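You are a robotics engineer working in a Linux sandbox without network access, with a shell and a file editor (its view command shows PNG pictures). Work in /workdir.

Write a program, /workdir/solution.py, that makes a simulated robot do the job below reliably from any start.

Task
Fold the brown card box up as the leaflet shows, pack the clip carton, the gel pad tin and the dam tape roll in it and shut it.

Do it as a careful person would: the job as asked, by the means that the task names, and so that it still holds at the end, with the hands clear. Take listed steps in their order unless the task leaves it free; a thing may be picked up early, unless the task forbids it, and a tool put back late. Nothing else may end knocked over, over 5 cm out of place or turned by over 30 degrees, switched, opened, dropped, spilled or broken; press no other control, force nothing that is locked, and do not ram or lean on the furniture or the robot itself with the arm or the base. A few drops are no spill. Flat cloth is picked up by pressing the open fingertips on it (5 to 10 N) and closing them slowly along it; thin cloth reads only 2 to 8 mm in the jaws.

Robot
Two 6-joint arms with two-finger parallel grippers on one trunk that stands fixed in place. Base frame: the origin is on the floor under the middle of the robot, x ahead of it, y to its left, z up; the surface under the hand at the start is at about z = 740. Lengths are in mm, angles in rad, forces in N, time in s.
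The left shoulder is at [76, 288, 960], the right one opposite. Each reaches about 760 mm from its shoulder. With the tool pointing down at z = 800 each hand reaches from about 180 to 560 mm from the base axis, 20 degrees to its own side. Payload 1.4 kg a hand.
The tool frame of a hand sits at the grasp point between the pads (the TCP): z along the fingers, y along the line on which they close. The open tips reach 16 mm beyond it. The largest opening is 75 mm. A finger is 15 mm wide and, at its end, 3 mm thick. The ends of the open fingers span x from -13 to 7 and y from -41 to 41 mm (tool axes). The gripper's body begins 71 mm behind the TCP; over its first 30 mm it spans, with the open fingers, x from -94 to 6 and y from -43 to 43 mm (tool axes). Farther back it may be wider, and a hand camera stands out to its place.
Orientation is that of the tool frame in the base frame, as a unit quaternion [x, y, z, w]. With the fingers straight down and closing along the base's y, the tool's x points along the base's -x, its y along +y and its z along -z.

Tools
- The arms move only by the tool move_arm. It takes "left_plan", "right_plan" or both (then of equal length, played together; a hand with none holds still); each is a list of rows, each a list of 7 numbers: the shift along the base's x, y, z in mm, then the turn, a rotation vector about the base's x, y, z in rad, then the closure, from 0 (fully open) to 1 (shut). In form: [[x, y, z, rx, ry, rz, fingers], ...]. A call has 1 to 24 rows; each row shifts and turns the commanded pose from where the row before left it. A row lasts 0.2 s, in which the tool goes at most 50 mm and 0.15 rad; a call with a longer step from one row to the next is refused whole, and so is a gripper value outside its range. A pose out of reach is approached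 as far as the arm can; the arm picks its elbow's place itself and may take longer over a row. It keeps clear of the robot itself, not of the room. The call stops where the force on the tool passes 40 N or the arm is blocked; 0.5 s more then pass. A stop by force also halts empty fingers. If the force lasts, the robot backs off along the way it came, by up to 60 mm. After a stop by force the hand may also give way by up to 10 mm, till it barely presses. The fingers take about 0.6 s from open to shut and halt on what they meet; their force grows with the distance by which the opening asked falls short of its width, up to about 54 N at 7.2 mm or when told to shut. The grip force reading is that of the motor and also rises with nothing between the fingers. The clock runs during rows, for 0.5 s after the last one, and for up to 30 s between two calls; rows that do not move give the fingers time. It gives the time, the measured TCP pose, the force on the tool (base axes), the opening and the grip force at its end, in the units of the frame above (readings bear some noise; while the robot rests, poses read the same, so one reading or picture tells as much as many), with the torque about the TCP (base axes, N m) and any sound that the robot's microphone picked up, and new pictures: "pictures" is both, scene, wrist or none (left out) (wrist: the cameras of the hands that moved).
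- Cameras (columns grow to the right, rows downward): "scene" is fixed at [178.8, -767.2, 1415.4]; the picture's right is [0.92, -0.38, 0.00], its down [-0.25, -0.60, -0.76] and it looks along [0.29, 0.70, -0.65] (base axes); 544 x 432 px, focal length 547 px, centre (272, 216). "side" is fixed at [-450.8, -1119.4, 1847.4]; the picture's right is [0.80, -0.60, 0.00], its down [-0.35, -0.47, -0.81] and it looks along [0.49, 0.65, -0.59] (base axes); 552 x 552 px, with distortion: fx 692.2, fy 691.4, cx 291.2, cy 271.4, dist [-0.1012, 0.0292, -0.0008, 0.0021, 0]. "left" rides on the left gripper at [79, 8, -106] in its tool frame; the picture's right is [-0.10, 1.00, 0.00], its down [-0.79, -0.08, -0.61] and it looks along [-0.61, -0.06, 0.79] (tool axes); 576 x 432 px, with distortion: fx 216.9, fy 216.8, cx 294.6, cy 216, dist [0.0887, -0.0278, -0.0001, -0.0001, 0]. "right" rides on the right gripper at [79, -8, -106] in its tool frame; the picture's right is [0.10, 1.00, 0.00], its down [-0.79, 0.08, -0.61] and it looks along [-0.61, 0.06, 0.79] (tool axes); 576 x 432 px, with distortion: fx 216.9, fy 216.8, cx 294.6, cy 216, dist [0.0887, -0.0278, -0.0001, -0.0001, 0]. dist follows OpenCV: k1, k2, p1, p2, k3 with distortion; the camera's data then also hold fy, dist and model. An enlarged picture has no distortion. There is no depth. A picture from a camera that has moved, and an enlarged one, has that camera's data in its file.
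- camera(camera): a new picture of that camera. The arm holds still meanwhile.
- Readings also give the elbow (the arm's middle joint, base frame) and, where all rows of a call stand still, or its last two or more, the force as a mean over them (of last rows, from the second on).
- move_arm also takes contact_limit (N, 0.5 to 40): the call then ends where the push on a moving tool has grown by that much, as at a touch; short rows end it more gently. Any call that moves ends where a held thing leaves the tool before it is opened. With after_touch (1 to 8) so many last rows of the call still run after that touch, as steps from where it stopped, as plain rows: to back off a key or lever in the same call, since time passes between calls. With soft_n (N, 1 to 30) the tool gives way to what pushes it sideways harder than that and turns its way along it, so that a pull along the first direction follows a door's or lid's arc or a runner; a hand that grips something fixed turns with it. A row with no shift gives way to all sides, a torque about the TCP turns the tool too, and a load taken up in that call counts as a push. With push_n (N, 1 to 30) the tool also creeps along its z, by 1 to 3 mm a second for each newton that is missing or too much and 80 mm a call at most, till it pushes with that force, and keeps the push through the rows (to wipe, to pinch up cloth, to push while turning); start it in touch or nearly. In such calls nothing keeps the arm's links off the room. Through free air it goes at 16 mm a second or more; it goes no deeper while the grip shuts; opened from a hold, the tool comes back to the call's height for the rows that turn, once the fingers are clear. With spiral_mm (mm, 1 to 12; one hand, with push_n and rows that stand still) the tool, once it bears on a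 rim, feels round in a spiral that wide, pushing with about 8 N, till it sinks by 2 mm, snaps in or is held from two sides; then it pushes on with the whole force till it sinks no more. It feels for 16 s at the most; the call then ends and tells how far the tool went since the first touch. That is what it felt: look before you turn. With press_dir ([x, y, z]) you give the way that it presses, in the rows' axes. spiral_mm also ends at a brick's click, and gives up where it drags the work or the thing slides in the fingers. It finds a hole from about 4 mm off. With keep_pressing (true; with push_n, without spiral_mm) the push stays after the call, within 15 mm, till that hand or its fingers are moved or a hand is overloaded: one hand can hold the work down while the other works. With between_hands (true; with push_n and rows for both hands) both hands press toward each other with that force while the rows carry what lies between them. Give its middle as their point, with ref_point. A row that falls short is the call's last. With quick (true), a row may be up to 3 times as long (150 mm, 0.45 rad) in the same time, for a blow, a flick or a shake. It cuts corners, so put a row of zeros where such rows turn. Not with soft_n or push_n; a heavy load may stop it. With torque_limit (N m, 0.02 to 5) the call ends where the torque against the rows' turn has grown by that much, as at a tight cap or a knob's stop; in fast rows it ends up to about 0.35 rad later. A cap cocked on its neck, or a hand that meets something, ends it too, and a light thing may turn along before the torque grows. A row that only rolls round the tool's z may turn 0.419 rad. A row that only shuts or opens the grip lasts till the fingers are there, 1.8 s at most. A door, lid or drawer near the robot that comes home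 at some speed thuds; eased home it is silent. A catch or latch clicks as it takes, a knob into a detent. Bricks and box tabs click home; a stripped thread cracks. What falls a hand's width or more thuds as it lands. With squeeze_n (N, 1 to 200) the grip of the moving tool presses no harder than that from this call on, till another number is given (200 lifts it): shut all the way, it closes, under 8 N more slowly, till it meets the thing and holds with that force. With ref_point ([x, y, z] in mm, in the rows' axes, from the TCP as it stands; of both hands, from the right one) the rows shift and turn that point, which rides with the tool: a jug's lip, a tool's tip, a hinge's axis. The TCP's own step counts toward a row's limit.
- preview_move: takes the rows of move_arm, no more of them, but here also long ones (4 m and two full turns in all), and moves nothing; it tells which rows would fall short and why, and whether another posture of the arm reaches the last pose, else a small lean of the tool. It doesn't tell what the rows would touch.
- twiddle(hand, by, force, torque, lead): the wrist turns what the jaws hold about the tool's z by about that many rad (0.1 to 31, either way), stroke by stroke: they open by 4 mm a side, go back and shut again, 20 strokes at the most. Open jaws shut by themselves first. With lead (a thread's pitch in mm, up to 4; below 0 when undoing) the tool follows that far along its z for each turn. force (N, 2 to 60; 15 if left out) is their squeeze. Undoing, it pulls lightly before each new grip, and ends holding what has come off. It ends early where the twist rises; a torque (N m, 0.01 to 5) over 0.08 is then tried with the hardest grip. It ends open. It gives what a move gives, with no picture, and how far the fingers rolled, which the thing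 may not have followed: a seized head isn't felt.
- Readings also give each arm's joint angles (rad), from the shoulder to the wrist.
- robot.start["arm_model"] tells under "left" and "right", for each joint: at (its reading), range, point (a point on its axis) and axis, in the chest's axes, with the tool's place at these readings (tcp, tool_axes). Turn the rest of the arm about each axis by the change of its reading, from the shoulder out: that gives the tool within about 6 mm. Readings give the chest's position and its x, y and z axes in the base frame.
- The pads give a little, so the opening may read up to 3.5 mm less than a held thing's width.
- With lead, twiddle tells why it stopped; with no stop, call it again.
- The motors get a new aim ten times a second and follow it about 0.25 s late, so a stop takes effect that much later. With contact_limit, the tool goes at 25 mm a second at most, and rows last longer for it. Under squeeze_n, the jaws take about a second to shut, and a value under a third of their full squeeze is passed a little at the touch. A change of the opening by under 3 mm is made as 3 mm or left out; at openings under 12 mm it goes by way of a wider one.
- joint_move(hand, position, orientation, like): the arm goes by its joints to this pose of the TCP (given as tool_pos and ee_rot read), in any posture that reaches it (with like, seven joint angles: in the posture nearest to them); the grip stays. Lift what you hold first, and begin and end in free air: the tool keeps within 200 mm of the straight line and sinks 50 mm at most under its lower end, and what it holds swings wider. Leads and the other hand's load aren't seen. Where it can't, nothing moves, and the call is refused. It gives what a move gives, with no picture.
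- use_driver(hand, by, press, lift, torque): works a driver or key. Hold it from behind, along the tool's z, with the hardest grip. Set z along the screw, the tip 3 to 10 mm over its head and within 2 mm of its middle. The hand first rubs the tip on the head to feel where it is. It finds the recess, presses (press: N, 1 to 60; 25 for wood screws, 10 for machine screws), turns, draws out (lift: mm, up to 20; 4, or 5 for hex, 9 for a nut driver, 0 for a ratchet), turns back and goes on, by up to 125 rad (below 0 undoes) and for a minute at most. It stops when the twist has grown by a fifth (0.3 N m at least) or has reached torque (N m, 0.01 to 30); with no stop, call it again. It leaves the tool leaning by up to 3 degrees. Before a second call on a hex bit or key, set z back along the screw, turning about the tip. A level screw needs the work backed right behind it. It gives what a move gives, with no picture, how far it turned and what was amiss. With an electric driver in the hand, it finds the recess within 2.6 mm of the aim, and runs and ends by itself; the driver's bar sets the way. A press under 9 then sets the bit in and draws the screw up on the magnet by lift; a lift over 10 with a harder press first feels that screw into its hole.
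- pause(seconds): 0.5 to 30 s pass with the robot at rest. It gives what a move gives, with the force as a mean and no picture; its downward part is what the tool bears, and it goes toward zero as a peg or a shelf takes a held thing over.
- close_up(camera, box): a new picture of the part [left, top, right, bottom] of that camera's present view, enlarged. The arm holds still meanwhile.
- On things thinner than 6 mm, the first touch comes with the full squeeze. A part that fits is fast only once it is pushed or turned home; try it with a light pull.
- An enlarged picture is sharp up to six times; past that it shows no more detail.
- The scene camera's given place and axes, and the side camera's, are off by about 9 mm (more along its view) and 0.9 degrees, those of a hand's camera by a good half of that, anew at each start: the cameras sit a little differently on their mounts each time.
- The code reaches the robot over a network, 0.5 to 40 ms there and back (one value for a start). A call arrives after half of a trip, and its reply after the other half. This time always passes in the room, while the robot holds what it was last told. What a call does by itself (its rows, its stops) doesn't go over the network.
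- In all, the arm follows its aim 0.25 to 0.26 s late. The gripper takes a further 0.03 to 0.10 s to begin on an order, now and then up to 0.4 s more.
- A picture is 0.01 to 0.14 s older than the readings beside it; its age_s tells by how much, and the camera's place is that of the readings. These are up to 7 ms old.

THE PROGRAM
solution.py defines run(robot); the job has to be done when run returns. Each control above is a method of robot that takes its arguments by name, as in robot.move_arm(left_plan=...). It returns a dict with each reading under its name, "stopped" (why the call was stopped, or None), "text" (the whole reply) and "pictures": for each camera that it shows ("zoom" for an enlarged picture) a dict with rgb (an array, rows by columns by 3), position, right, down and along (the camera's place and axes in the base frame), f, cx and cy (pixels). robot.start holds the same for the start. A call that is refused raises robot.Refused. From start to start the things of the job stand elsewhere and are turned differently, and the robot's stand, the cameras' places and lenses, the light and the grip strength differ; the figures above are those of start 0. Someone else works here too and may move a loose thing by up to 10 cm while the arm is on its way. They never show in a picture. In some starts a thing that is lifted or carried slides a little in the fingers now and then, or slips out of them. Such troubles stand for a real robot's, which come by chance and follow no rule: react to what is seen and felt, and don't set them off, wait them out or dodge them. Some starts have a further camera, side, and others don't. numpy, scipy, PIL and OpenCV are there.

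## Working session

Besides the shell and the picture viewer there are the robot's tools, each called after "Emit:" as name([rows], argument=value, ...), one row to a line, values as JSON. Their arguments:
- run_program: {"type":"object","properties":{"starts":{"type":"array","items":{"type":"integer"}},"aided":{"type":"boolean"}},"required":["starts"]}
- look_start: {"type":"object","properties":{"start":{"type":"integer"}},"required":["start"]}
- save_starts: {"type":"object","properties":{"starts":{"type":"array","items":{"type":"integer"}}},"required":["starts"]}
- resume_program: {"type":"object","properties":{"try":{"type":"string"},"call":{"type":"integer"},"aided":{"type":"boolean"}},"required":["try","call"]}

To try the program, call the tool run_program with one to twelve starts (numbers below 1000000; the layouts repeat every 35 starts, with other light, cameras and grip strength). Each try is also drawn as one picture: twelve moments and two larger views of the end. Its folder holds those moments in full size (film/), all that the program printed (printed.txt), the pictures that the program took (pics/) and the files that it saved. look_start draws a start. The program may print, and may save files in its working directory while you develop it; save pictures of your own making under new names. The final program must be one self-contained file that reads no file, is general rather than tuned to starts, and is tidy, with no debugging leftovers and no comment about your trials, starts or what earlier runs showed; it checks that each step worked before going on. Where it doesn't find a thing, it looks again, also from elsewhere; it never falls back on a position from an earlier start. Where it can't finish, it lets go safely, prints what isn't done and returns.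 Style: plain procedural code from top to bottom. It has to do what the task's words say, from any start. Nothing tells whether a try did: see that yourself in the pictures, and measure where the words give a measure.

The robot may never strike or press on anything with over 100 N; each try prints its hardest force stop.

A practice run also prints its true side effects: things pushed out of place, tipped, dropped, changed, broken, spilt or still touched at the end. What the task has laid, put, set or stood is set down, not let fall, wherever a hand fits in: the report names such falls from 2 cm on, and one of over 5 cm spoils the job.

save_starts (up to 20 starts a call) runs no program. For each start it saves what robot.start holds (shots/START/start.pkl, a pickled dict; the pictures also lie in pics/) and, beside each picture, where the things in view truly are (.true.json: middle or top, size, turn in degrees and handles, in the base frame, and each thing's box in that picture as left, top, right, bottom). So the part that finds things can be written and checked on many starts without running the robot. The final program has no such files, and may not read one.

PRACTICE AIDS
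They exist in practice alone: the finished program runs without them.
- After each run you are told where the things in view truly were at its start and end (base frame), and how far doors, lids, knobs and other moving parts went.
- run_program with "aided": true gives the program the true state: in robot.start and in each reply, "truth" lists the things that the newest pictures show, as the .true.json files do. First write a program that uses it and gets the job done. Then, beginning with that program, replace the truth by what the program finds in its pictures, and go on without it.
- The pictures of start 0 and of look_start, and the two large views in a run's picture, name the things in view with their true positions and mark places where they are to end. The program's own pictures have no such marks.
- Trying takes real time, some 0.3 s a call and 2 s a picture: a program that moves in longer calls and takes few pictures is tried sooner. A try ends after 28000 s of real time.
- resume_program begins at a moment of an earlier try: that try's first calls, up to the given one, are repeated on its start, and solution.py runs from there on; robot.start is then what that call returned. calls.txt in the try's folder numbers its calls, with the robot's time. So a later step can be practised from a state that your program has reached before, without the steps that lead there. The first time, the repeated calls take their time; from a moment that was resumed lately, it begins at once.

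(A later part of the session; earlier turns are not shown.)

Emit:
run_program(starts=[0,2,3,5,6,7], aided=true)

```text
start 0: the program ran to its end; ended at 401 s after 152 calls; force stops 0; side effects: none; picture: runs/082_start0/film.png
truly, at the start (base frame, mm): brown card box middle [493.0, -165.0, 741.0], turned -3.0 degrees; clip carton middle [290.0, 75.0, 750.0], turned 175.0 degrees; brown card box inside top [493.0, -164.0, 743.0], turned -3.0 degrees; gel pad tin middle [468.0, -421.0, 749.0], turned 92.0 degrees; dam tape roll middle [348.0, 253.0, 749.0], turned -4.0 degrees; brown card box left side middle [382.0, -159.0, 741.0], turned to -0.0 degrees (shut 90.0, open 0.0); brown card box left front ear middle [377.0, -254.0, 741.0], turned to -0.0 degrees (shut 90.0, open 0.0); brown card box left lid wing middle [403.0, 25.0, 741.0], turned to 0.0 degrees (shut 90.0, open 0.0); brown card box left back ear middle [387.0, -66.0, 741.0], turned to 0.0 degrees (shut 90.0, open 0.0); brown card box front wall middle [487.0, -259.0, 741.0], turned to -0.0 degrees (shut 90.0, open 0.0); brown card box wall top middle [486.0, -287.0, 741.0], turned to -0.0 degrees (shut 90.0, open 0.0); brown card box lid flap middle [507.0, 101.0, 741.0], turned to 0.0 degrees (shut 90.0, open 0.0); brown card box lid middle [503.0, 17.0, 741.0], turned to -0.0 degrees (shut 90.0, open 0.0); brown card box inner wall middle [484.0, -314.0, 741.0], turned to 0.0 degrees (shut 90.0, open 0.0); brown card box back wall middle [498.0, -72.0, 741.0], turned to -0.0 degrees (shut 90.0, open 0.0); brown card box right side middle [604.0, -171.0, 741.0], turned to -0.0 degrees (shut 90.0, open 0.0)
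truly, at the end (base frame, mm): brown card box middle [311.0, -11.0, 742.0], turned -87.0 degrees; clip carton middle [395.0, 349.0, 750.0], turned 180.0 degrees; brown card box inside top [313.0, -11.0, 743.0], turned -87.0 degrees; gel pad tin middle [468.0, -421.0, 749.0], turned 92.0 degrees; dam tape roll middle [290.0, 351.0, 749.0], turned -4.0 degrees; brown card box right front ear middle [222.0, -126.0, 742.0], turned to 0.3 degrees (shut 90.0, open 0.0); brown card box right side middle [317.0, -122.0, 742.0], turned to 0.0 degrees (shut 90.0, open 0.0); brown card box left side middle [306.0, 100.0, 742.0], turned to 0.0 degrees (shut 90.0, open 0.0); brown card box left front ear middle [212.0, 96.0, 742.0], turned to 0.2 degrees (shut 90.0, open 0.0); brown card box right back ear middle [410.0, -117.0, 742.0], turned to 0.8 degrees (shut 90.0, open 0.0); brown card box left back ear middle [399.0, 104.0, 742.0], turned to 0.2 degrees (shut 90.0, open 0.0); brown card box left lid wing middle [492.0, 98.0, 742.0], turned to 0.3 degrees (shut 90.0, open 0.0); brown card box right lid wing middle [501.0, -103.0, 742.0], turned to 0.5 degrees (shut 90.0, open 0.0); brown card box front wall middle [218.0, -15.0, 742.0], turned to 0.0 degrees (shut 90.0, open 0.0); brown card box wall top middle [190.0, -17.0, 742.0], turned to 0.0 degrees (shut 90.0, open 0.0); brown card box inner wall middle [163.0, -18.0, 742.0], turned to -0.0 degrees (shut 90.0, open 0.0)
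truly, parts that move: brown card box left side turns from 90 (shut) to 0 (open) degrees: -0 at the start, -0 to 0.3 on the way, 0 at the end; brown card box left front ear turns from 90 (shut) to 0 (open) degrees: -0 at the start, -0 to 0.3 on the way, 0.2 at the end; brown card box left lid wing turns from 90 (shut) to 0 (open) degrees: 0 at the start, 0 to 0.3 on the way, 0.3 at the end; brown card box left back ear turns from 90 (shut) to 0 (open) degrees: 0 at the start, 0 to 0.2 on the way, 0.2 at the end; brown card box front wall turns from 90 (shut) to 0 (open) degrees: -0 at the start, -0 to 0.3 on the way, 0 at the end; brown card box wall top turns from 90 (shut) to 0 (open) degrees: -0 at the start, -0 to -0 on the way, 0 at the end; brown card box lid flap turns from 90 (shut) to 0 (open) degrees: 0 at the start, 0 to 0.6 on the way, 0.6 at the end; brown card box lid turns from 90 (shut) to 0 (open) degrees: -0 at the start, -0.1 to 0.1 on the way, -0 at the end
['Giving up, as the left side is not folded. Not done: folding the sides up, folding the ears in, rolling the front wall, folding the back wall, the win'] drawn back 4

start 2: the program ran to its end; ended at 943 s after 351 calls; force stops 0; side effects: none; picture: runs/082_start2/film.png
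truly, at the start (base frame, mm): brown card box middle [410.0, 40.0, 741.0], turned -60.0 degrees; clip carton middle [284.0, -246.0, 750.0], turned -103.0 degrees; brown card box inside top [412.0, 41.0, 743.0], turned -60.0 degrees; gel pad tin middle [396.0, -265.0, 749.0], turned -176.0 degrees; dam tape roll middle [381.0, 395.0, 749.0], turned 132.0 degrees; brown card box right front ear middle [383.0, -104.0, 741.0], turned to -0.0 degrees (shut 90.0, open 0.0); brown card box left side middle [354.0, 136.0, 741.0], turned to -0.0 degrees (shut 90.0, open 0.0); brown card box left front ear middle [272.0, 89.0, 741.0], turned to -0.0 degrees (shut 90.0, open 0.0); brown card box inner wall middle [281.0, -35.0, 741.0], turned to 0.0 degrees (shut 90.0, open 0.0); brown card box wall top middle [305.0, -21.0, 741.0], turned to -0.0 degrees (shut 90.0, open 0.0); brown card box right side middle [466.0, -56.0, 741.0], turned to -0.0 degrees (shut 90.0, open 0.0); brown card box front wall middle [329.0, -7.0, 741.0], turned to -0.0 degrees (shut 90.0, open 0.0); brown card box left back ear middle [435.0, 183.0, 741.0], turned to 0.0 degrees (shut 90.0, open 0.0); brown card box back wall middle [491.0, 87.0, 741.0], turned to -0.0 degrees (shut 90.0, open 0.0); brown card box right back ear middle [546.0, -9.0, 741.0], turned to 0.0 degrees (shut 90.0, open 0.0); brown card box left lid wing middle [520.0, 220.0, 741.0], turned to 0.0 degrees (shut 90.0, open 0.0)
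truly, at the end (base frame, mm): brown card box middle [368.0, 4.0, 741.0], turned 1.0 degrees; clip carton middle [405.0, -411.0, 750.0], turned -105.0 degrees; brown card box inside top [368.0, 6.0, 743.0], turned 1.0 degrees; gel pad tin middle [510.0, -410.0, 749.0], turned -176.0 degrees; dam tape roll middle [381.0, 395.0, 749.0], turned 132.0 degrees; brown card box lid flap middle [365.0, 221.0, 872.0], turned to 0.0 degrees (shut 90.0, open 0.0); brown card box left lid wing middle [265.0, 159.0, 818.0], turned to 0.3 degrees (shut 90.0, open 0.0); brown card box lid middle [366.0, 158.0, 816.0], turned to -0.0 degrees (shut 90.0, open 0.0); brown card box right lid wing middle [466.0, 161.0, 818.0], turned to 0.3 degrees (shut 90.0, open 0.0); brown card box wall top middle [369.0, -95.0, 783.0], turned to 50.3 degrees (shut 90.0, open 0.0); brown card box back wall middle [366.0, 91.0, 758.0], turned to 41.4 degrees (shut 90.0, open 0.0); brown card box left back ear middle [305.0, 69.0, 769.0], turned to 90.5 degrees (shut 90.0, open 0.0); brown card box inner wall middle [369.0, -71.0, 794.0], turned to 59.9 degrees (shut 90.0, open 0.0); brown card box front wall middle [369.0, -80.0, 761.0], turned to 51.7 degrees (shut 90.0, open 0.0); brown card box left front ear middle [309.0, -63.0, 769.0], turned to 89.5 degrees (shut 90.0, open 0.0); brown card box right back ear middle [429.0, 71.0, 769.0], turned to 89.7 degrees (shut 90.0, open 0.0)
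truly, parts that move: brown card box right front ear turns from 90 (shut) to 0 (open) degrees: -0 at the start, -9.5 to 153.9 on the way, 87.1 at the end; brown card box left side turns from 90 (shut) to 0 (open) degrees: -0 at the start, -0 to 141.4 on the way, 84.1 at the end; brown card box left front ear turns from 90 (shut) to 0 (open) degrees: -0 at the start, -14.2 to 154.2 on the way, 89.5 at the end; brown card box inner wall turns from 90 (shut) to 0 (open) degrees: 0 at the start, 0 to 110.3 on the way, 59.9 at the end; brown card box wall top turns from 90 (shut) to 0 (open) degrees: -0 at the start, -0.5 to 98.1 on the way, 50.3 at the end; brown card box right side turns from 90 (shut) to 0 (open) degrees: -0 at the start, -0.1 to 139.1 on the way, 82.7 at the end; brown card box front wall turns from 90 (shut) to 0 (open) degrees: -0 at the start, -1.7 to 91 on the way, 51.7 at the end; brown card box left back ear turns from 90 (shut) to 0 (open) degrees: 0 at the start, -14.1 to 154.7 on the way, 90.5 at the end
['The front wall stands, but its tabs were not heard to click.', 'Giving up, as the box is not to be made out. Not done: folding the back wall, the wings and the flap, packing, shutting the lid'] drawn back 2

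start 3: the program ran to its end; ended at 1176 s after 429 calls; force stops 1, the hardest at 40 N; side effects: none; picture: runs/082_start3/film.png
truly, at the start (base frame, mm): brown card box middle [315.0, 111.0, 741.0], turned -98.0 degrees; clip carton middle [367.0, -286.0, 750.0], turned -19.0 degrees; brown card box inside top [317.0, 111.0, 743.0], turned -98.0 degrees; gel pad tin middle [457.0, -133.0, 749.0], turned -148.0 degrees; dam tape roll middle [415.0, 521.0, 749.0], turned -67.0 degrees; brown card box right side middle [299.0, 1.0, 741.0], turned to 0.0 degrees (shut 90.0, open 0.0); brown card box right front ear middle [205.0, 14.0, 741.0], turned to -0.0 degrees (shut 90.0, open 0.0); brown card box right back ear middle [392.0, -12.0, 741.0], turned to 0.0 degrees (shut 90.0, open 0.0); brown card box front wall middle [222.0, 124.0, 741.0], turned to -0.0 degrees (shut 90.0, open 0.0); brown card box wall top middle [195.0, 128.0, 741.0], turned to -0.0 degrees (shut 90.0, open 0.0); brown card box inner wall middle [167.0, 132.0, 741.0], turned to -0.0 degrees (shut 90.0, open 0.0); brown card box left side middle [331.0, 221.0, 741.0], turned to 0.0 degrees (shut 90.0, open 0.0); brown card box back wall middle [408.0, 98.0, 741.0], turned to -0.0 degrees (shut 90.0, open 0.0); brown card box left front ear middle [237.0, 234.0, 741.0], turned to -0.0 degrees (shut 90.0, open 0.0); brown card box left back ear middle [423.0, 208.0, 741.0], turned to 0.0 degrees (shut 90.0, open 0.0); brown card box right lid wing middle [484.0, -15.0, 741.0], turned to 0.0 degrees (shut 90.0, open 0.0)
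truly, at the end (base frame, mm): brown card box middle [381.0, -34.0, 741.0], turned -1.0 degrees; clip carton middle [425.0, -32.0, 753.0], turned 89.0 degrees; brown card box inside top [381.0, -33.0, 743.0], turned -1.0 degrees; dam tape roll middle [334.0, -55.0, 752.0], turned -68.0 degrees; brown card box left front ear middle [323.0, -99.0, 766.0], turned to 89.6 degrees (shut 90.0, open 0.0); brown card box wall top middle [380.0, -100.0, 791.0], turned to 88.4 degrees (shut 90.0, open 0.0); brown card box front wall middle [380.0, -104.0, 766.0], turned to 89.4 degrees (shut 90.0, open 0.0); brown card box inner wall middle [380.0, -97.0, 767.0], turned to 90.7 degrees (shut 90.0, open 0.0); brown card box lid flap middle [380.0, -92.0, 771.0], turned to 87.1 degrees (shut 90.0, open 0.0); brown card box right front ear middle [437.0, -101.0, 766.0], turned to 89.6 degrees (shut 90.0, open 0.0); brown card box left back ear middle [323.0, 32.0, 766.0], turned to 89.5 degrees (shut 90.0, open 0.0); brown card box back wall middle [382.0, 36.0, 766.0], turned to 87.4 degrees (shut 90.0, open 0.0); brown card box left side middle [295.0, -33.0, 766.0], turned to 90.6 degrees (shut 90.0, open 0.0); brown card box left lid wing middle [298.0, -29.0, 772.0], turned to 89.0 degrees (shut 90.0, open 0.0); brown card box lid middle [381.0, -27.0, 791.0], turned to 92.5 degrees (shut 90.0, open 0.0); brown card box right back ear middle [441.0, 31.0, 766.0], turned to 89.4 degrees (shut 90.0, open 0.0)
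truly, parts that move: brown card box right side turns from 90 (shut) to 0 (open) degrees: 0 at the start, 0 to 141.3 on the way, 89.3 at the end; brown card box right front ear turns from 90 (shut) to 0 (open) degrees: -0 at the start, -14 to 152.9 on the way, 89.6 at the end; brown card box right back ear turns from 90 (shut) to 0 (open) degrees: 0 at the start, -14 to 151.9 on the way, 89.4 at the end; brown card box front wall turns from 90 (shut) to 0 (open) degrees: -0 at the start, -1.4 to 91 on the way, 89.4 at the end; brown card box wall top turns from 90 (shut) to 0 (open) degrees: -0 at the start, -0.5 to 98.1 on the way, 88.4 at the end; brown card box inner wall turns from 90 (shut) to 0 (open) degrees: -0 at the start, -0 to 109 on the way, 90.7 at the end; brown card box left side turns from 90 (shut) to 0 (open) degrees: 0 at the start, 0 to 138.7 on the way, 90.6 at the end; brown card box back wall turns from 90 (shut) to 0 (open) degrees: -0 at the start, -0.7 to 90.5 on the way, 87.4 at the end
['The box is folded, packed and shut.'] drawn back 1

start 5: the program ran to its end; ended at 1275 s after 473 calls; force stops 0; side effects: none; picture: runs/082_start5/film.png
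truly, at the start (base frame, mm): brown card box middle [402.0, 100.0, 741.0], turned -120.0 degrees; clip carton middle [648.0, -156.0, 750.0], turned -27.0 degrees; brown card box inside top [404.0, 99.0, 743.0], turned -120.0 degrees; gel pad tin middle [537.0, -195.0, 749.0], turned -24.0 degrees; dam tape roll middle [524.0, 415.0, 749.0], turned -78.0 degrees; brown card box wall top middle [297.0, 161.0, 741.0], turned to -0.0 degrees (shut 90.0, open 0.0); brown card box front wall middle [321.0, 147.0, 741.0], turned to -0.0 degrees (shut 90.0, open 0.0); brown card box inner wall middle [273.0, 175.0, 741.0], turned to -0.0 degrees (shut 90.0, open 0.0); brown card box right front ear middle [265.0, 52.0, 741.0], turned to -0.0 degrees (shut 90.0, open 0.0); brown card box left front ear middle [376.0, 244.0, 741.0], turned to -0.0 degrees (shut 90.0, open 0.0); brown card box right side middle [347.0, 4.0, 741.0], turned to 0.0 degrees (shut 90.0, open 0.0); brown card box left side middle [458.0, 196.0, 741.0], turned to -0.0 degrees (shut 90.0, open 0.0); brown card box back wall middle [484.0, 53.0, 741.0], turned to -0.0 degrees (shut 90.0, open 0.0); brown card box right back ear middle [427.0, -42.0, 741.0], turned to 0.0 degrees (shut 90.0, open 0.0); brown card box left back ear middle [539.0, 150.0, 741.0], turned to 0.0 degrees (shut 90.0, open 0.0); brown card box lid middle [560.0, 9.0, 741.0], turned to -0.0 degrees (shut 90.0, open 0.0)
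truly, at the end (base frame, mm): brown card box middle [370.0, -31.0, 741.0], turned -1.0 degrees; clip carton middle [414.0, -27.0, 753.0], turned 90.0 degrees; brown card box inside top [370.0, -29.0, 743.0], turned -1.0 degrees; gel pad tin middle [362.0, -7.0, 752.0], turned -146.0 degrees; dam tape roll middle [325.0, -52.0, 752.0], turned -150.0 degrees; brown card box left front ear middle [312.0, -96.0, 766.0], turned to 89.6 degrees (shut 90.0, open 0.0); brown card box wall top middle [369.0, -97.0, 791.0], turned to 88.4 degrees (shut 90.0, open 0.0); brown card box front wall middle [369.0, -100.0, 766.0], turned to 89.4 degrees (shut 90.0, open 0.0); brown card box lid flap middle [370.0, -88.0, 776.0], turned to 88.8 degrees (shut 90.0, open 0.0); brown card box inner wall middle [370.0, -93.0, 767.0], turned to 90.7 degrees (shut 90.0, open 0.0); brown card box right front ear middle [427.0, -97.0, 766.0], turned to 89.6 degrees (shut 90.0, open 0.0); brown card box left back ear middle [311.0, 36.0, 766.0], turned to 89.4 degrees (shut 90.0, open 0.0); brown card box left side middle [283.0, -30.0, 766.0], turned to 89.2 degrees (shut 90.0, open 0.0); brown card box left lid wing middle [288.0, -26.0, 775.0], turned to 89.2 degrees (shut 90.0, open 0.0); brown card box back wall middle [371.0, 39.0, 766.0], turned to 87.2 degrees (shut 90.0, open 0.0); brown card box lid middle [370.0, -23.0, 793.0], turned to 90.4 degrees (shut 90.0, open 0.0)
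truly, parts that move: brown card box wall top turns from 90 (shut) to 0 (open) degrees: -0 at the start, -0.4 to 98.1 on the way, 88.4 at the end; brown card box front wall turns from 90 (shut) to 0 (open) degrees: -0 at the start, -1.1 to 91.6 on the way, 89.4 at the end; brown card box inner wall turns from 90 (shut) to 0 (open) degrees: -0 at the start, -0 to 106.8 on the way, 90.7 at the end; brown card box right front ear turns from 90 (shut) to 0 (open) degrees: -0 at the start, -14.2 to 154.3 on the way, 89.6 at the end; brown card box left front ear turns from 90 (shut) to 0 (open) degrees: -0 at the start, -11 to 153.2 on the way, 89.6 at the end; brown card box right side turns from 90 (shut) to 0 (open) degrees: 0 at the start, 0 to 141.4 on the way, 89.2 at the end; brown card box left side turns from 90 (shut) to 0 (open) degrees: -0 at the start, -0 to 139.8 on the way, 89.2 at the end; brown card box back wall turns from 90 (shut) to 0 (open) degrees: -0 at the start, -1 to 90.5 on the way, 87.2 at the end
['The box is folded, packed and shut.'] drawn back 0

start 6: the program ran to its end; ended at 878 s after 333 calls; force stops 0; side effects: none; picture: runs/082_start6/film.png
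truly, at the start (base frame, mm): brown card box middle [500.0, -35.0, 741.0], turned -135.0 degrees; clip carton middle [419.0, -306.0, 750.0], turned 60.0 degrees; brown card box inside top [501.0, -36.0, 743.0], turned -135.0 degrees; gel pad tin middle [429.0, -201.0, 749.0], turned -110.0 degrees; dam tape roll middle [456.0, 244.0, 749.0], turned -59.0 degrees; brown card box right side middle [421.0, -113.0, 741.0], turned to -0.0 degrees (shut 90.0, open 0.0); brown card box right back ear middle [487.0, -180.0, 741.0], turned to 0.0 degrees (shut 90.0, open 0.0); brown card box right front ear middle [354.0, -46.0, 741.0], turned to -0.0 degrees (shut 90.0, open 0.0); brown card box inner wall middle [395.0, 71.0, 741.0], turned to 0.0 degrees (shut 90.0, open 0.0); brown card box wall top middle [414.0, 51.0, 741.0], turned to -0.0 degrees (shut 90.0, open 0.0); brown card box right lid wing middle [559.0, -237.0, 741.0], turned to 0.0 degrees (shut 90.0, open 0.0); brown card box front wall middle [434.0, 31.0, 741.0], turned to -0.0 degrees (shut 90.0, open 0.0); brown card box back wall middle [566.0, -102.0, 741.0], turned to -0.0 degrees (shut 90.0, open 0.0); brown card box left front ear middle [512.0, 110.0, 741.0], turned to -0.0 degrees (shut 90.0, open 0.0); brown card box lid middle [628.0, -165.0, 741.0], turned to -0.0 degrees (shut 90.0, open 0.0); brown card box left side middle [579.0, 43.0, 741.0], turned to -0.0 degrees (shut 90.0, open 0.0)
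truly, at the end (base frame, mm): brown card box middle [361.0, 12.0, 741.0], turned 3.0 degrees; clip carton middle [431.0, -406.0, 750.0], turned 60.0 degrees; brown card box inside top [361.0, 14.0, 743.0], turned 3.0 degrees; gel pad tin middle [366.0, -489.0, 749.0], turned -110.0 degrees; dam tape roll middle [435.0, 350.0, 749.0], turned -57.0 degrees; brown card box lid flap middle [348.0, 278.0, 742.0], turned to 0.3 degrees (shut 90.0, open 0.0); brown card box left lid wing middle [252.0, 192.0, 742.0], turned to 0.5 degrees (shut 90.0, open 0.0); brown card box lid middle [352.0, 194.0, 742.0], turned to -0.3 degrees (shut 90.0, open 0.0); brown card box right lid wing middle [452.0, 202.0, 742.0], turned to 0.6 degrees (shut 90.0, open 0.0); brown card box wall top middle [366.0, -86.0, 784.0], turned to 51.3 degrees (shut 90.0, open 0.0); brown card box back wall middle [357.0, 106.0, 742.0], turned to 0.2 degrees (shut 90.0, open 0.0); brown card box left back ear middle [296.0, 74.0, 769.0], turned to 90.9 degrees (shut 90.0, open 0.0); brown card box inner wall middle [365.0, -62.0, 792.0], turned to 63.2 degrees (shut 90.0, open 0.0); brown card box front wall middle [365.0, -72.0, 761.0], turned to 52.1 degrees (shut 90.0, open 0.0); brown card box left front ear middle [305.0, -57.0, 769.0], turned to 89.6 degrees (shut 90.0, open 0.0); brown card box right back ear middle [419.0, 81.0, 768.0], turned to 90.3 degrees (shut 90.0, open 0.0)
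truly, parts that move: brown card box right side turns from 90 (shut) to 0 (open) degrees: -0 at the start, -0 to 141.3 on the way, 84.5 at the end; brown card box right back ear turns from 90 (shut) to 0 (open) degrees: 0 at the start, -14.1 to 153.1 on the way, 90.3 at the end; brown card box right front ear turns from 90 (shut) to 0 (open) degrees: -0 at the start, -14.1 to 153.9 on the way, 87.4 at the end; brown card box inner wall turns from 90 (shut) to 0 (open) degrees: 0 at the start, 0 to 111.4 on the way, 63.2 at the end; brown card box wall top turns from 90 (shut) to 0 (open) degrees: -0 at the start, -0.4 to 97.9 on the way, 51.3 at the end; brown card box right lid wing turns from 90 (shut) to 0 (open) degrees: 0 at the start, 0 to 0.7 on the way, 0.6 at the end; brown card box front wall turns from 90 (shut) to 0 (open) degrees: -0 at the start, -1.7 to 91 on the way, 52.1 at the end; brown card box back wall turns from 90 (shut) to 0 (open) degrees: -0 at the start, -0.6 to 2 on the way, 0.2 at the end
['Giving up, as the front wall is not folded. Not done: rolling the front wall, folding the back wall, the wings and the flap, packing, shutting the lid'] drawn back 0

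start 7: the program ran to its end; ended at 940 s after 354 calls; force stops 0; side effects: none; picture: runs/082_start7/film.png
truly, at the start (base frame, mm): brown card box middle [429.0, 87.0, 741.0], turned -108.0 degrees; clip carton middle [501.0, -139.0, 750.0], turned 42.0 degrees; brown card box inside top [431.0, 86.0, 743.0], turned -108.0 degrees; gel pad tin middle [424.0, -242.0, 749.0], turned -121.0 degrees; dam tape roll middle [474.0, 362.0, 749.0], turned 108.0 degrees; brown card box left front ear middle [373.0, 222.0, 741.0], turned to -0.0 degrees (shut 90.0, open 0.0); brown card box front wall middle [340.0, 116.0, 741.0], turned to -0.0 degrees (shut 90.0, open 0.0); brown card box wall top middle [314.0, 125.0, 741.0], turned to -0.0 degrees (shut 90.0, open 0.0); brown card box inner wall middle [287.0, 133.0, 741.0], turned to -0.0 degrees (shut 90.0, open 0.0); brown card box right front ear middle [304.0, 11.0, 741.0], turned to -0.0 degrees (shut 90.0, open 0.0); brown card box right side middle [395.0, -19.0, 741.0], turned to 0.0 degrees (shut 90.0, open 0.0); brown card box left side middle [464.0, 192.0, 741.0], turned to 0.0 degrees (shut 90.0, open 0.0); brown card box right back ear middle [483.0, -48.0, 741.0], turned to 0.0 degrees (shut 90.0, open 0.0); brown card box left back ear middle [552.0, 163.0, 741.0], turned to 0.0 degrees (shut 90.0, open 0.0); brown card box back wall middle [518.0, 58.0, 741.0], turned to -0.0 degrees (shut 90.0, open 0.0); brown card box right lid wing middle [574.0, -66.0, 741.0], turned to 0.0 degrees (shut 90.0, open 0.0)
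truly, at the end (base frame, mm): brown card box middle [379.0, 8.0, 741.0], turned 4.0 degrees; clip carton middle [403.0, -408.0, 750.0], turned 44.0 degrees; brown card box inside top [379.0, 10.0, 743.0], turned 4.0 degrees; gel pad tin middle [506.0, -405.0, 749.0], turned -120.0 degrees; dam tape roll middle [474.0, 362.0, 749.0], turned 108.0 degrees; brown card box lid flap middle [359.0, 274.0, 742.0], turned to 0.3 degrees (shut 90.0, open 0.0); brown card box left lid wing middle [265.0, 185.0, 742.0], turned to 0.5 degrees (shut 90.0, open 0.0); brown card box lid middle [365.0, 190.0, 742.0], turned to -0.3 degrees (shut 90.0, open 0.0); brown card box right lid wing middle [465.0, 201.0, 742.0], turned to 0.4 degrees (shut 90.0, open 0.0); brown card box wall top middle [386.0, -89.0, 784.0], turned to 48.9 degrees (shut 90.0, open 0.0); brown card box back wall middle [372.0, 102.0, 742.0], turned to 0.2 degrees (shut 90.0, open 0.0); brown card box left back ear middle [312.0, 69.0, 769.0], turned to 90.7 degrees (shut 90.0, open 0.0); brown card box left front ear middle [324.0, -62.0, 769.0], turned to 89.6 degrees (shut 90.0, open 0.0); brown card box inner wall middle [384.0, -65.0, 793.0], turned to 64.2 degrees (shut 90.0, open 0.0); brown card box front wall middle [385.0, -75.0, 761.0], turned to 52.6 degrees (shut 90.0, open 0.0); brown card box right back ear middle [435.0, 78.0, 768.0], turned to 90.6 degrees (shut 90.0, open 0.0)
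truly, parts that move: brown card box left front ear turns from 90 (shut) to 0 (open) degrees: -0 at the start, -11.1 to 154.1 on the way, 89.6 at the end; brown card box front wall turns from 90 (shut) to 0 (open) degrees: -0 at the start, -1.1 to 91.6 on the way, 52.6 at the end; brown card box wall top turns from 90 (shut) to 0 (open) degrees: -0 at the start, -0.5 to 94.1 on the way, 48.9 at the end; brown card box inner wall turns from 90 (shut) to 0 (open) degrees: -0 at the start, -0 to 113.1 on the way, 64.2 at the end; brown card box right front ear turns from 90 (shut) to 0 (open) degrees: -0 at the start, -16.3 to 154.6 on the way, 87.8 at the end; brown card box right side turns from 90 (shut) to 0 (open) degrees: 0 at the start, 0 to 142 on the way, 84.8 at the end; brown card box left side turns from 90 (shut) to 0 (open) degrees: 0 at the start, 0 to 139.9 on the way, 83.5 at the end; brown card box right back ear turns from 90 (shut) to 0 (open) degrees: 0 at the start, -16.3 to 153.8 on the way, 90.6 at the end
['Giving up, as the front wall is not folded. Not done: rolling the front wall, folding the back wall, the wings and the flap, packing, shutting the lid'] drawn back 1
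```

```bash
cd /workdir && python sm.py 082
```

```text
== 082_start0 9 steps; last: pry_up left side | seen #14 0.68 315 -8 -87.2  | err 0.6 2.2 0.2
  49 slide_blank [320. 0. -90: seen #7 0.09 313 2 -89.6  | err -50.9 118.2 -45.6
  STOP 105 pry_up:1149 None ["left hand out of reach, approached as far as the arm can: row 6 (row 6: the arm would meet the robot's body; short by 19.0
  STOP 106 back_off:710 None ["left hand out of reach, approached as far as the arm can: row 7 (row 7: the arm would meet the robot's body; short by 16.
  again 111 pry_up left side after: seen #11 0.71 315 -7 -87.2  | err 0.4 1.5 -0.2
  STOP 117 pry_up:1149 None ["left hand out of reach, approached as far as the arm can: row 6 (row 6: the arm would meet the robot's body; short by 11.0
  STOP 118 back_off:710 None ["left hand out of reach, approached as far as the arm can: row 7 (row 7: the arm would meet the robot's body; short by 17.
  again 123 pry_up left side after: seen #12 0.68 316 -7 -87.2  | err 0.8 2.1 0.3
  STOP 129 pry_up:1149 None ["left hand out of reach, approached as far as the arm can: row 6 (row 6: the arm would meet the robot's body; short by 11.0
  STOP 130 back_off:710 None ["left hand out of reach, approached as far as the arm can: row 7 (row 7: the arm would meet the robot's body; short by 17.
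  again 135 pry_up left side after: seen #13 0.68 315 -8 -87.2  | err 0.3 2.3 0.2
  STOP 141 pry_up:1149 None ["left hand out of reach, approached as far as the arm can: row 6 (row 6: the arm would meet the robot's body; short by 16.0
  STOP 142 back_off:710 None ["left hand out of reach, approached as far as the arm can: row 7 (row 7: the arm would meet the robot's body; short by 18.
  Giving up, as the left side is not folded. Not done: folding the sides up, folding the ears in, rolling the front wall, folding the back wall, the win
== 082_start2 19 steps; last: hold_front [ 440. -150. 5.] | seen #28 0.34 358 1 -0.2  | err -4.3 -3.1 -1.1 fw:90(52) rs:88(83) ls:91(84)
  again 269 press_tabs wall top after: seen #19 0.74 360 5 0.4  | err 0.4 0.2 0.2
  again 284 press_tabs wall top after: seen #20 0.74 360 5 0.3  | err 0.2 0.2 0.2
  The front wall stands, but its tabs were not heard to click.
  299 raise_back back wall: seen #22 0.62 361 5 0.6 b=42 bw=42 | err 1.3 0.5 0.6 fw:90(53) rs:88(83) ls:91(84)
  Drawing back: the right hand missed the card
  311 hold_front [ 440. -150. : seen #23 0.33 360 2 0.2 b=23 bw=64 | err -2.1 -2.1 -0.6 b:23(0) fw:90(52) bw:64(41) rs:88(83) ls:91(84)
  311 hold_front [ 440. -150. : seen #24 0.33 358 2 -0.3 b=0 bw=42 | err -4.4 -2.1 -1.1 fw:90(52) rs:88(83) ls:91(84)
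  311 hold_front [ 440. -150. : seen #25 0.33 358 1 -0.2  | err -4.2 -3.5 -1.0 fw:90(52) rs:88(83) ls:91(84)
  Drawing back: the box is not to be made out
  311 hold_front [ 440. -150. : seen #26 0.06 315 222 -157.1 b=40 | err -46.7 218.2 -157.9 b:40(0) fw:90(52) rs:88(83) ls:91(84)
  311 hold_front [ 440. -150. : seen #27 0.40 364 11 1.8 b=0 | err 2.4 6.5 1.0 fw:90(52) rs:88(83) ls:91(84)
  311 hold_front [ 440. -150. : seen #28 0.34 358 1 -0.2  | err -4.3 -3.1 -1.1 fw:90(52) rs:88(83) ls:91(84)
  Giving up, as the box is not to be made out. Not done: folding the back wall, the wings and the flap, packing, shutting the lid
== 082_start3 27 steps; last: shut_lid lid | seen #43 0.83 379 -28 -0.1 bw=86 lid=89 lf=90 | err 0.6 0.9 0.8
  hover #2 0.97 carton [ 370. -282.  740.  161.] err 8 -1 0
  hover #4 0.96 tin [ 458. -125.  740.    0.] err 6 3 0
  STOP 165 grip_card:1067 stopped in row 2 (right hand): the force on the tool passed its limit at 40 N 
  again 172 fold_ear left back ear after: seen #14 0.87 357 5 -0.1 lbe=3 | err 0.8 0.7 0.8
  291 hold_front [ 440. -150. : seen #22 0.60 435 -133 5.7 b=0 | err 1.9 7.3 0.9 bw:44(39)
  303 fold_wing left lid wing: seen #23 0.84 439 -142 6.4 bw=40 llw=89 | err 3.7 1.3 0.5
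  hover #29 0.97 carton [ 404.5 -409.   740.   166. ] err 8 -0 1
  hover #33 0.97 tin [ 509.5 -409.   740.     0. ] err 7 3 0
  hover #38 0.96 roll [406.5 529.  740.    0. ] err -6 3 0
  The box is folded, packed and shut.
== 082_start5 29 steps; last: shut_lid lid | seen #46 0.80 378 -29 -0.4 bw=87 lid=89 lf=90 | err 1.2 0.0 0.4
  239 roll_front front wall: seen #19 0.79 380 10 3.4 fw=50 iw=16 | err 1.7 -0.7 0.2 wt:-0(9) iw:16(1)
  again 266 roll_front front wall after: seen #19 0.79 380 10 3.4 fw=50 iw=16 | err 1.7 -0.7 0.2 wt:-0(9) iw:16(1)
  322 hold_front [ 440. -150. : seen #23 0.25 442 -132 5.2 b=0 bw=52 | err -0.4 0.1 -0.1 bw:52(39)
  again 338 hold_front [ 440. -150. 5.] after: seen #24 0.83 447 -134 4.9 bw=39 | err 0.5 -1.2 -0.2
  The box is folded, packed and shut.
== 082_start6 18 steps; last: roll_front front wall | seen #23 0.81 362 12 3.1  | err 1.3 0.2 0.2
  again 265 roll_front front wall after: seen #20 0.79 359 6 0.1 fw=51 wt=52 iw=62 ls=85 | err 1.4 0.4 0.3
  again 284 roll_front front wall after: seen #21 0.80 361 7 1.0  | err 1.4 0.0 0.2
  again 306 roll_front front wall after: seen #22 0.80 361 9 1.9  | err 1.8 -0.2 0.1
  Giving up, as the front wall is not folded. Not done: rolling the front wall, folding the back wall, the wings and the flap, packing, shutting the lid
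== 082_start7 19 steps; last: roll_front front wall | seen #25 0.80 388 9 4.2  | err 1.1 0.6 0.2
  STOP 59 slide_blank:1029 stopped in row 18 (right hand): the arm was blocked (hand on something outside)
  55 slide_blank [320. 0. -90: seen #7 0.07 395 64 -96.1  | err 55.4 47.4 -0.4
  239 roll_front front wall: seen #20 0.21 377 4 2.5 fw=73 wt=15 iw=45 rs=90 ls=90 | err -2.0 -40.6 -0.2 fw:73(52) wt:15(8) iw:45(1) rs:90(83) ls:90(84)
  239 roll_front front wall: seen #21 0.66 380 46 2.4 fw=52 wt=-0 iw=15 rs=87 ls=86 | err 0.8 0.9 -0.2 wt:-0(8) iw:15(1)
  271 shift_by_side [379. 0. 0: seen #22 0.66 380 2 0.9  | err 0.6 0.7 0.0 wt:-0(8) iw:15(1)
  279 roll_front front wall: seen #23 0.73 384 3 2.3 wt=33 iw=72 | err 1.2 0.3 0.1 wt:33(50) iw:72(43)
  again 308 roll_front front wall after: seen #23 0.73 384 3 2.3 wt=33 iw=72 | err 1.2 0.3 0.1 wt:33(50) iw:72(43)
  again 327 roll_front front wall after: seen #24 0.79 386 6 3.3 wt=52 iw=62 | err 1.6 -0.1 -0.2
  Giving up, as the front wall is not folded. Not done: rolling the front wall, folding the back wall, the wings and the flap, packing, shutting the lid
```

```bash
cd /workdir; ls; wc -l q*.py dev.py aid.py x.py; cat b.sh mk.sh
```

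```text
G.py
aid.py
an1.py
an2.py
an3.py
an4.py
an5.py
b.sh
cal.pkl
dev.py
dry.py
dv.py
e4.py
lib0.py
lib_box.py
lib_ik.py
lib_mv.py
mk.sh
obs.py
old
p1.py
p2.py
p3.py
p4.py
p5.py
pics
q1.py
q2.py
q3.py
q4.py
q5.py
q6.py
q7.py
q8.py
runs
sheet.py
shots
sm.py
solution.py
start0
t.py
t10.py
t11.py
t12.py
t13.py
t14.py
t15.py
t5.py
t6.py
t7.py
t8.py
t9.py
vd.py
vi.py
vt.py
vt2.py
x.py
x1.py
x2.py
x3.py
x4.py
x5.py
  285 q1.py
  336 q2.py
   91 q3.py
  103 q4.py
  395 q5.py
  291 q6.py
  167 q7.py
   81 q8.py
   83 dev.py
   29 aid.py
    2 x.py
 1863 total
#!/bin/bash
cd /workdir; ./mk.sh q1.py q2.py q3.py q4.py q7.py q5.py q8.py q6.py dev.py aid.py x.py; python -m pyflakes solution.py 2>/dev/null | grep -v redefinition; python -c "import solution"
#!/bin/bash
cat "$@" > /workdir/solution.py
```

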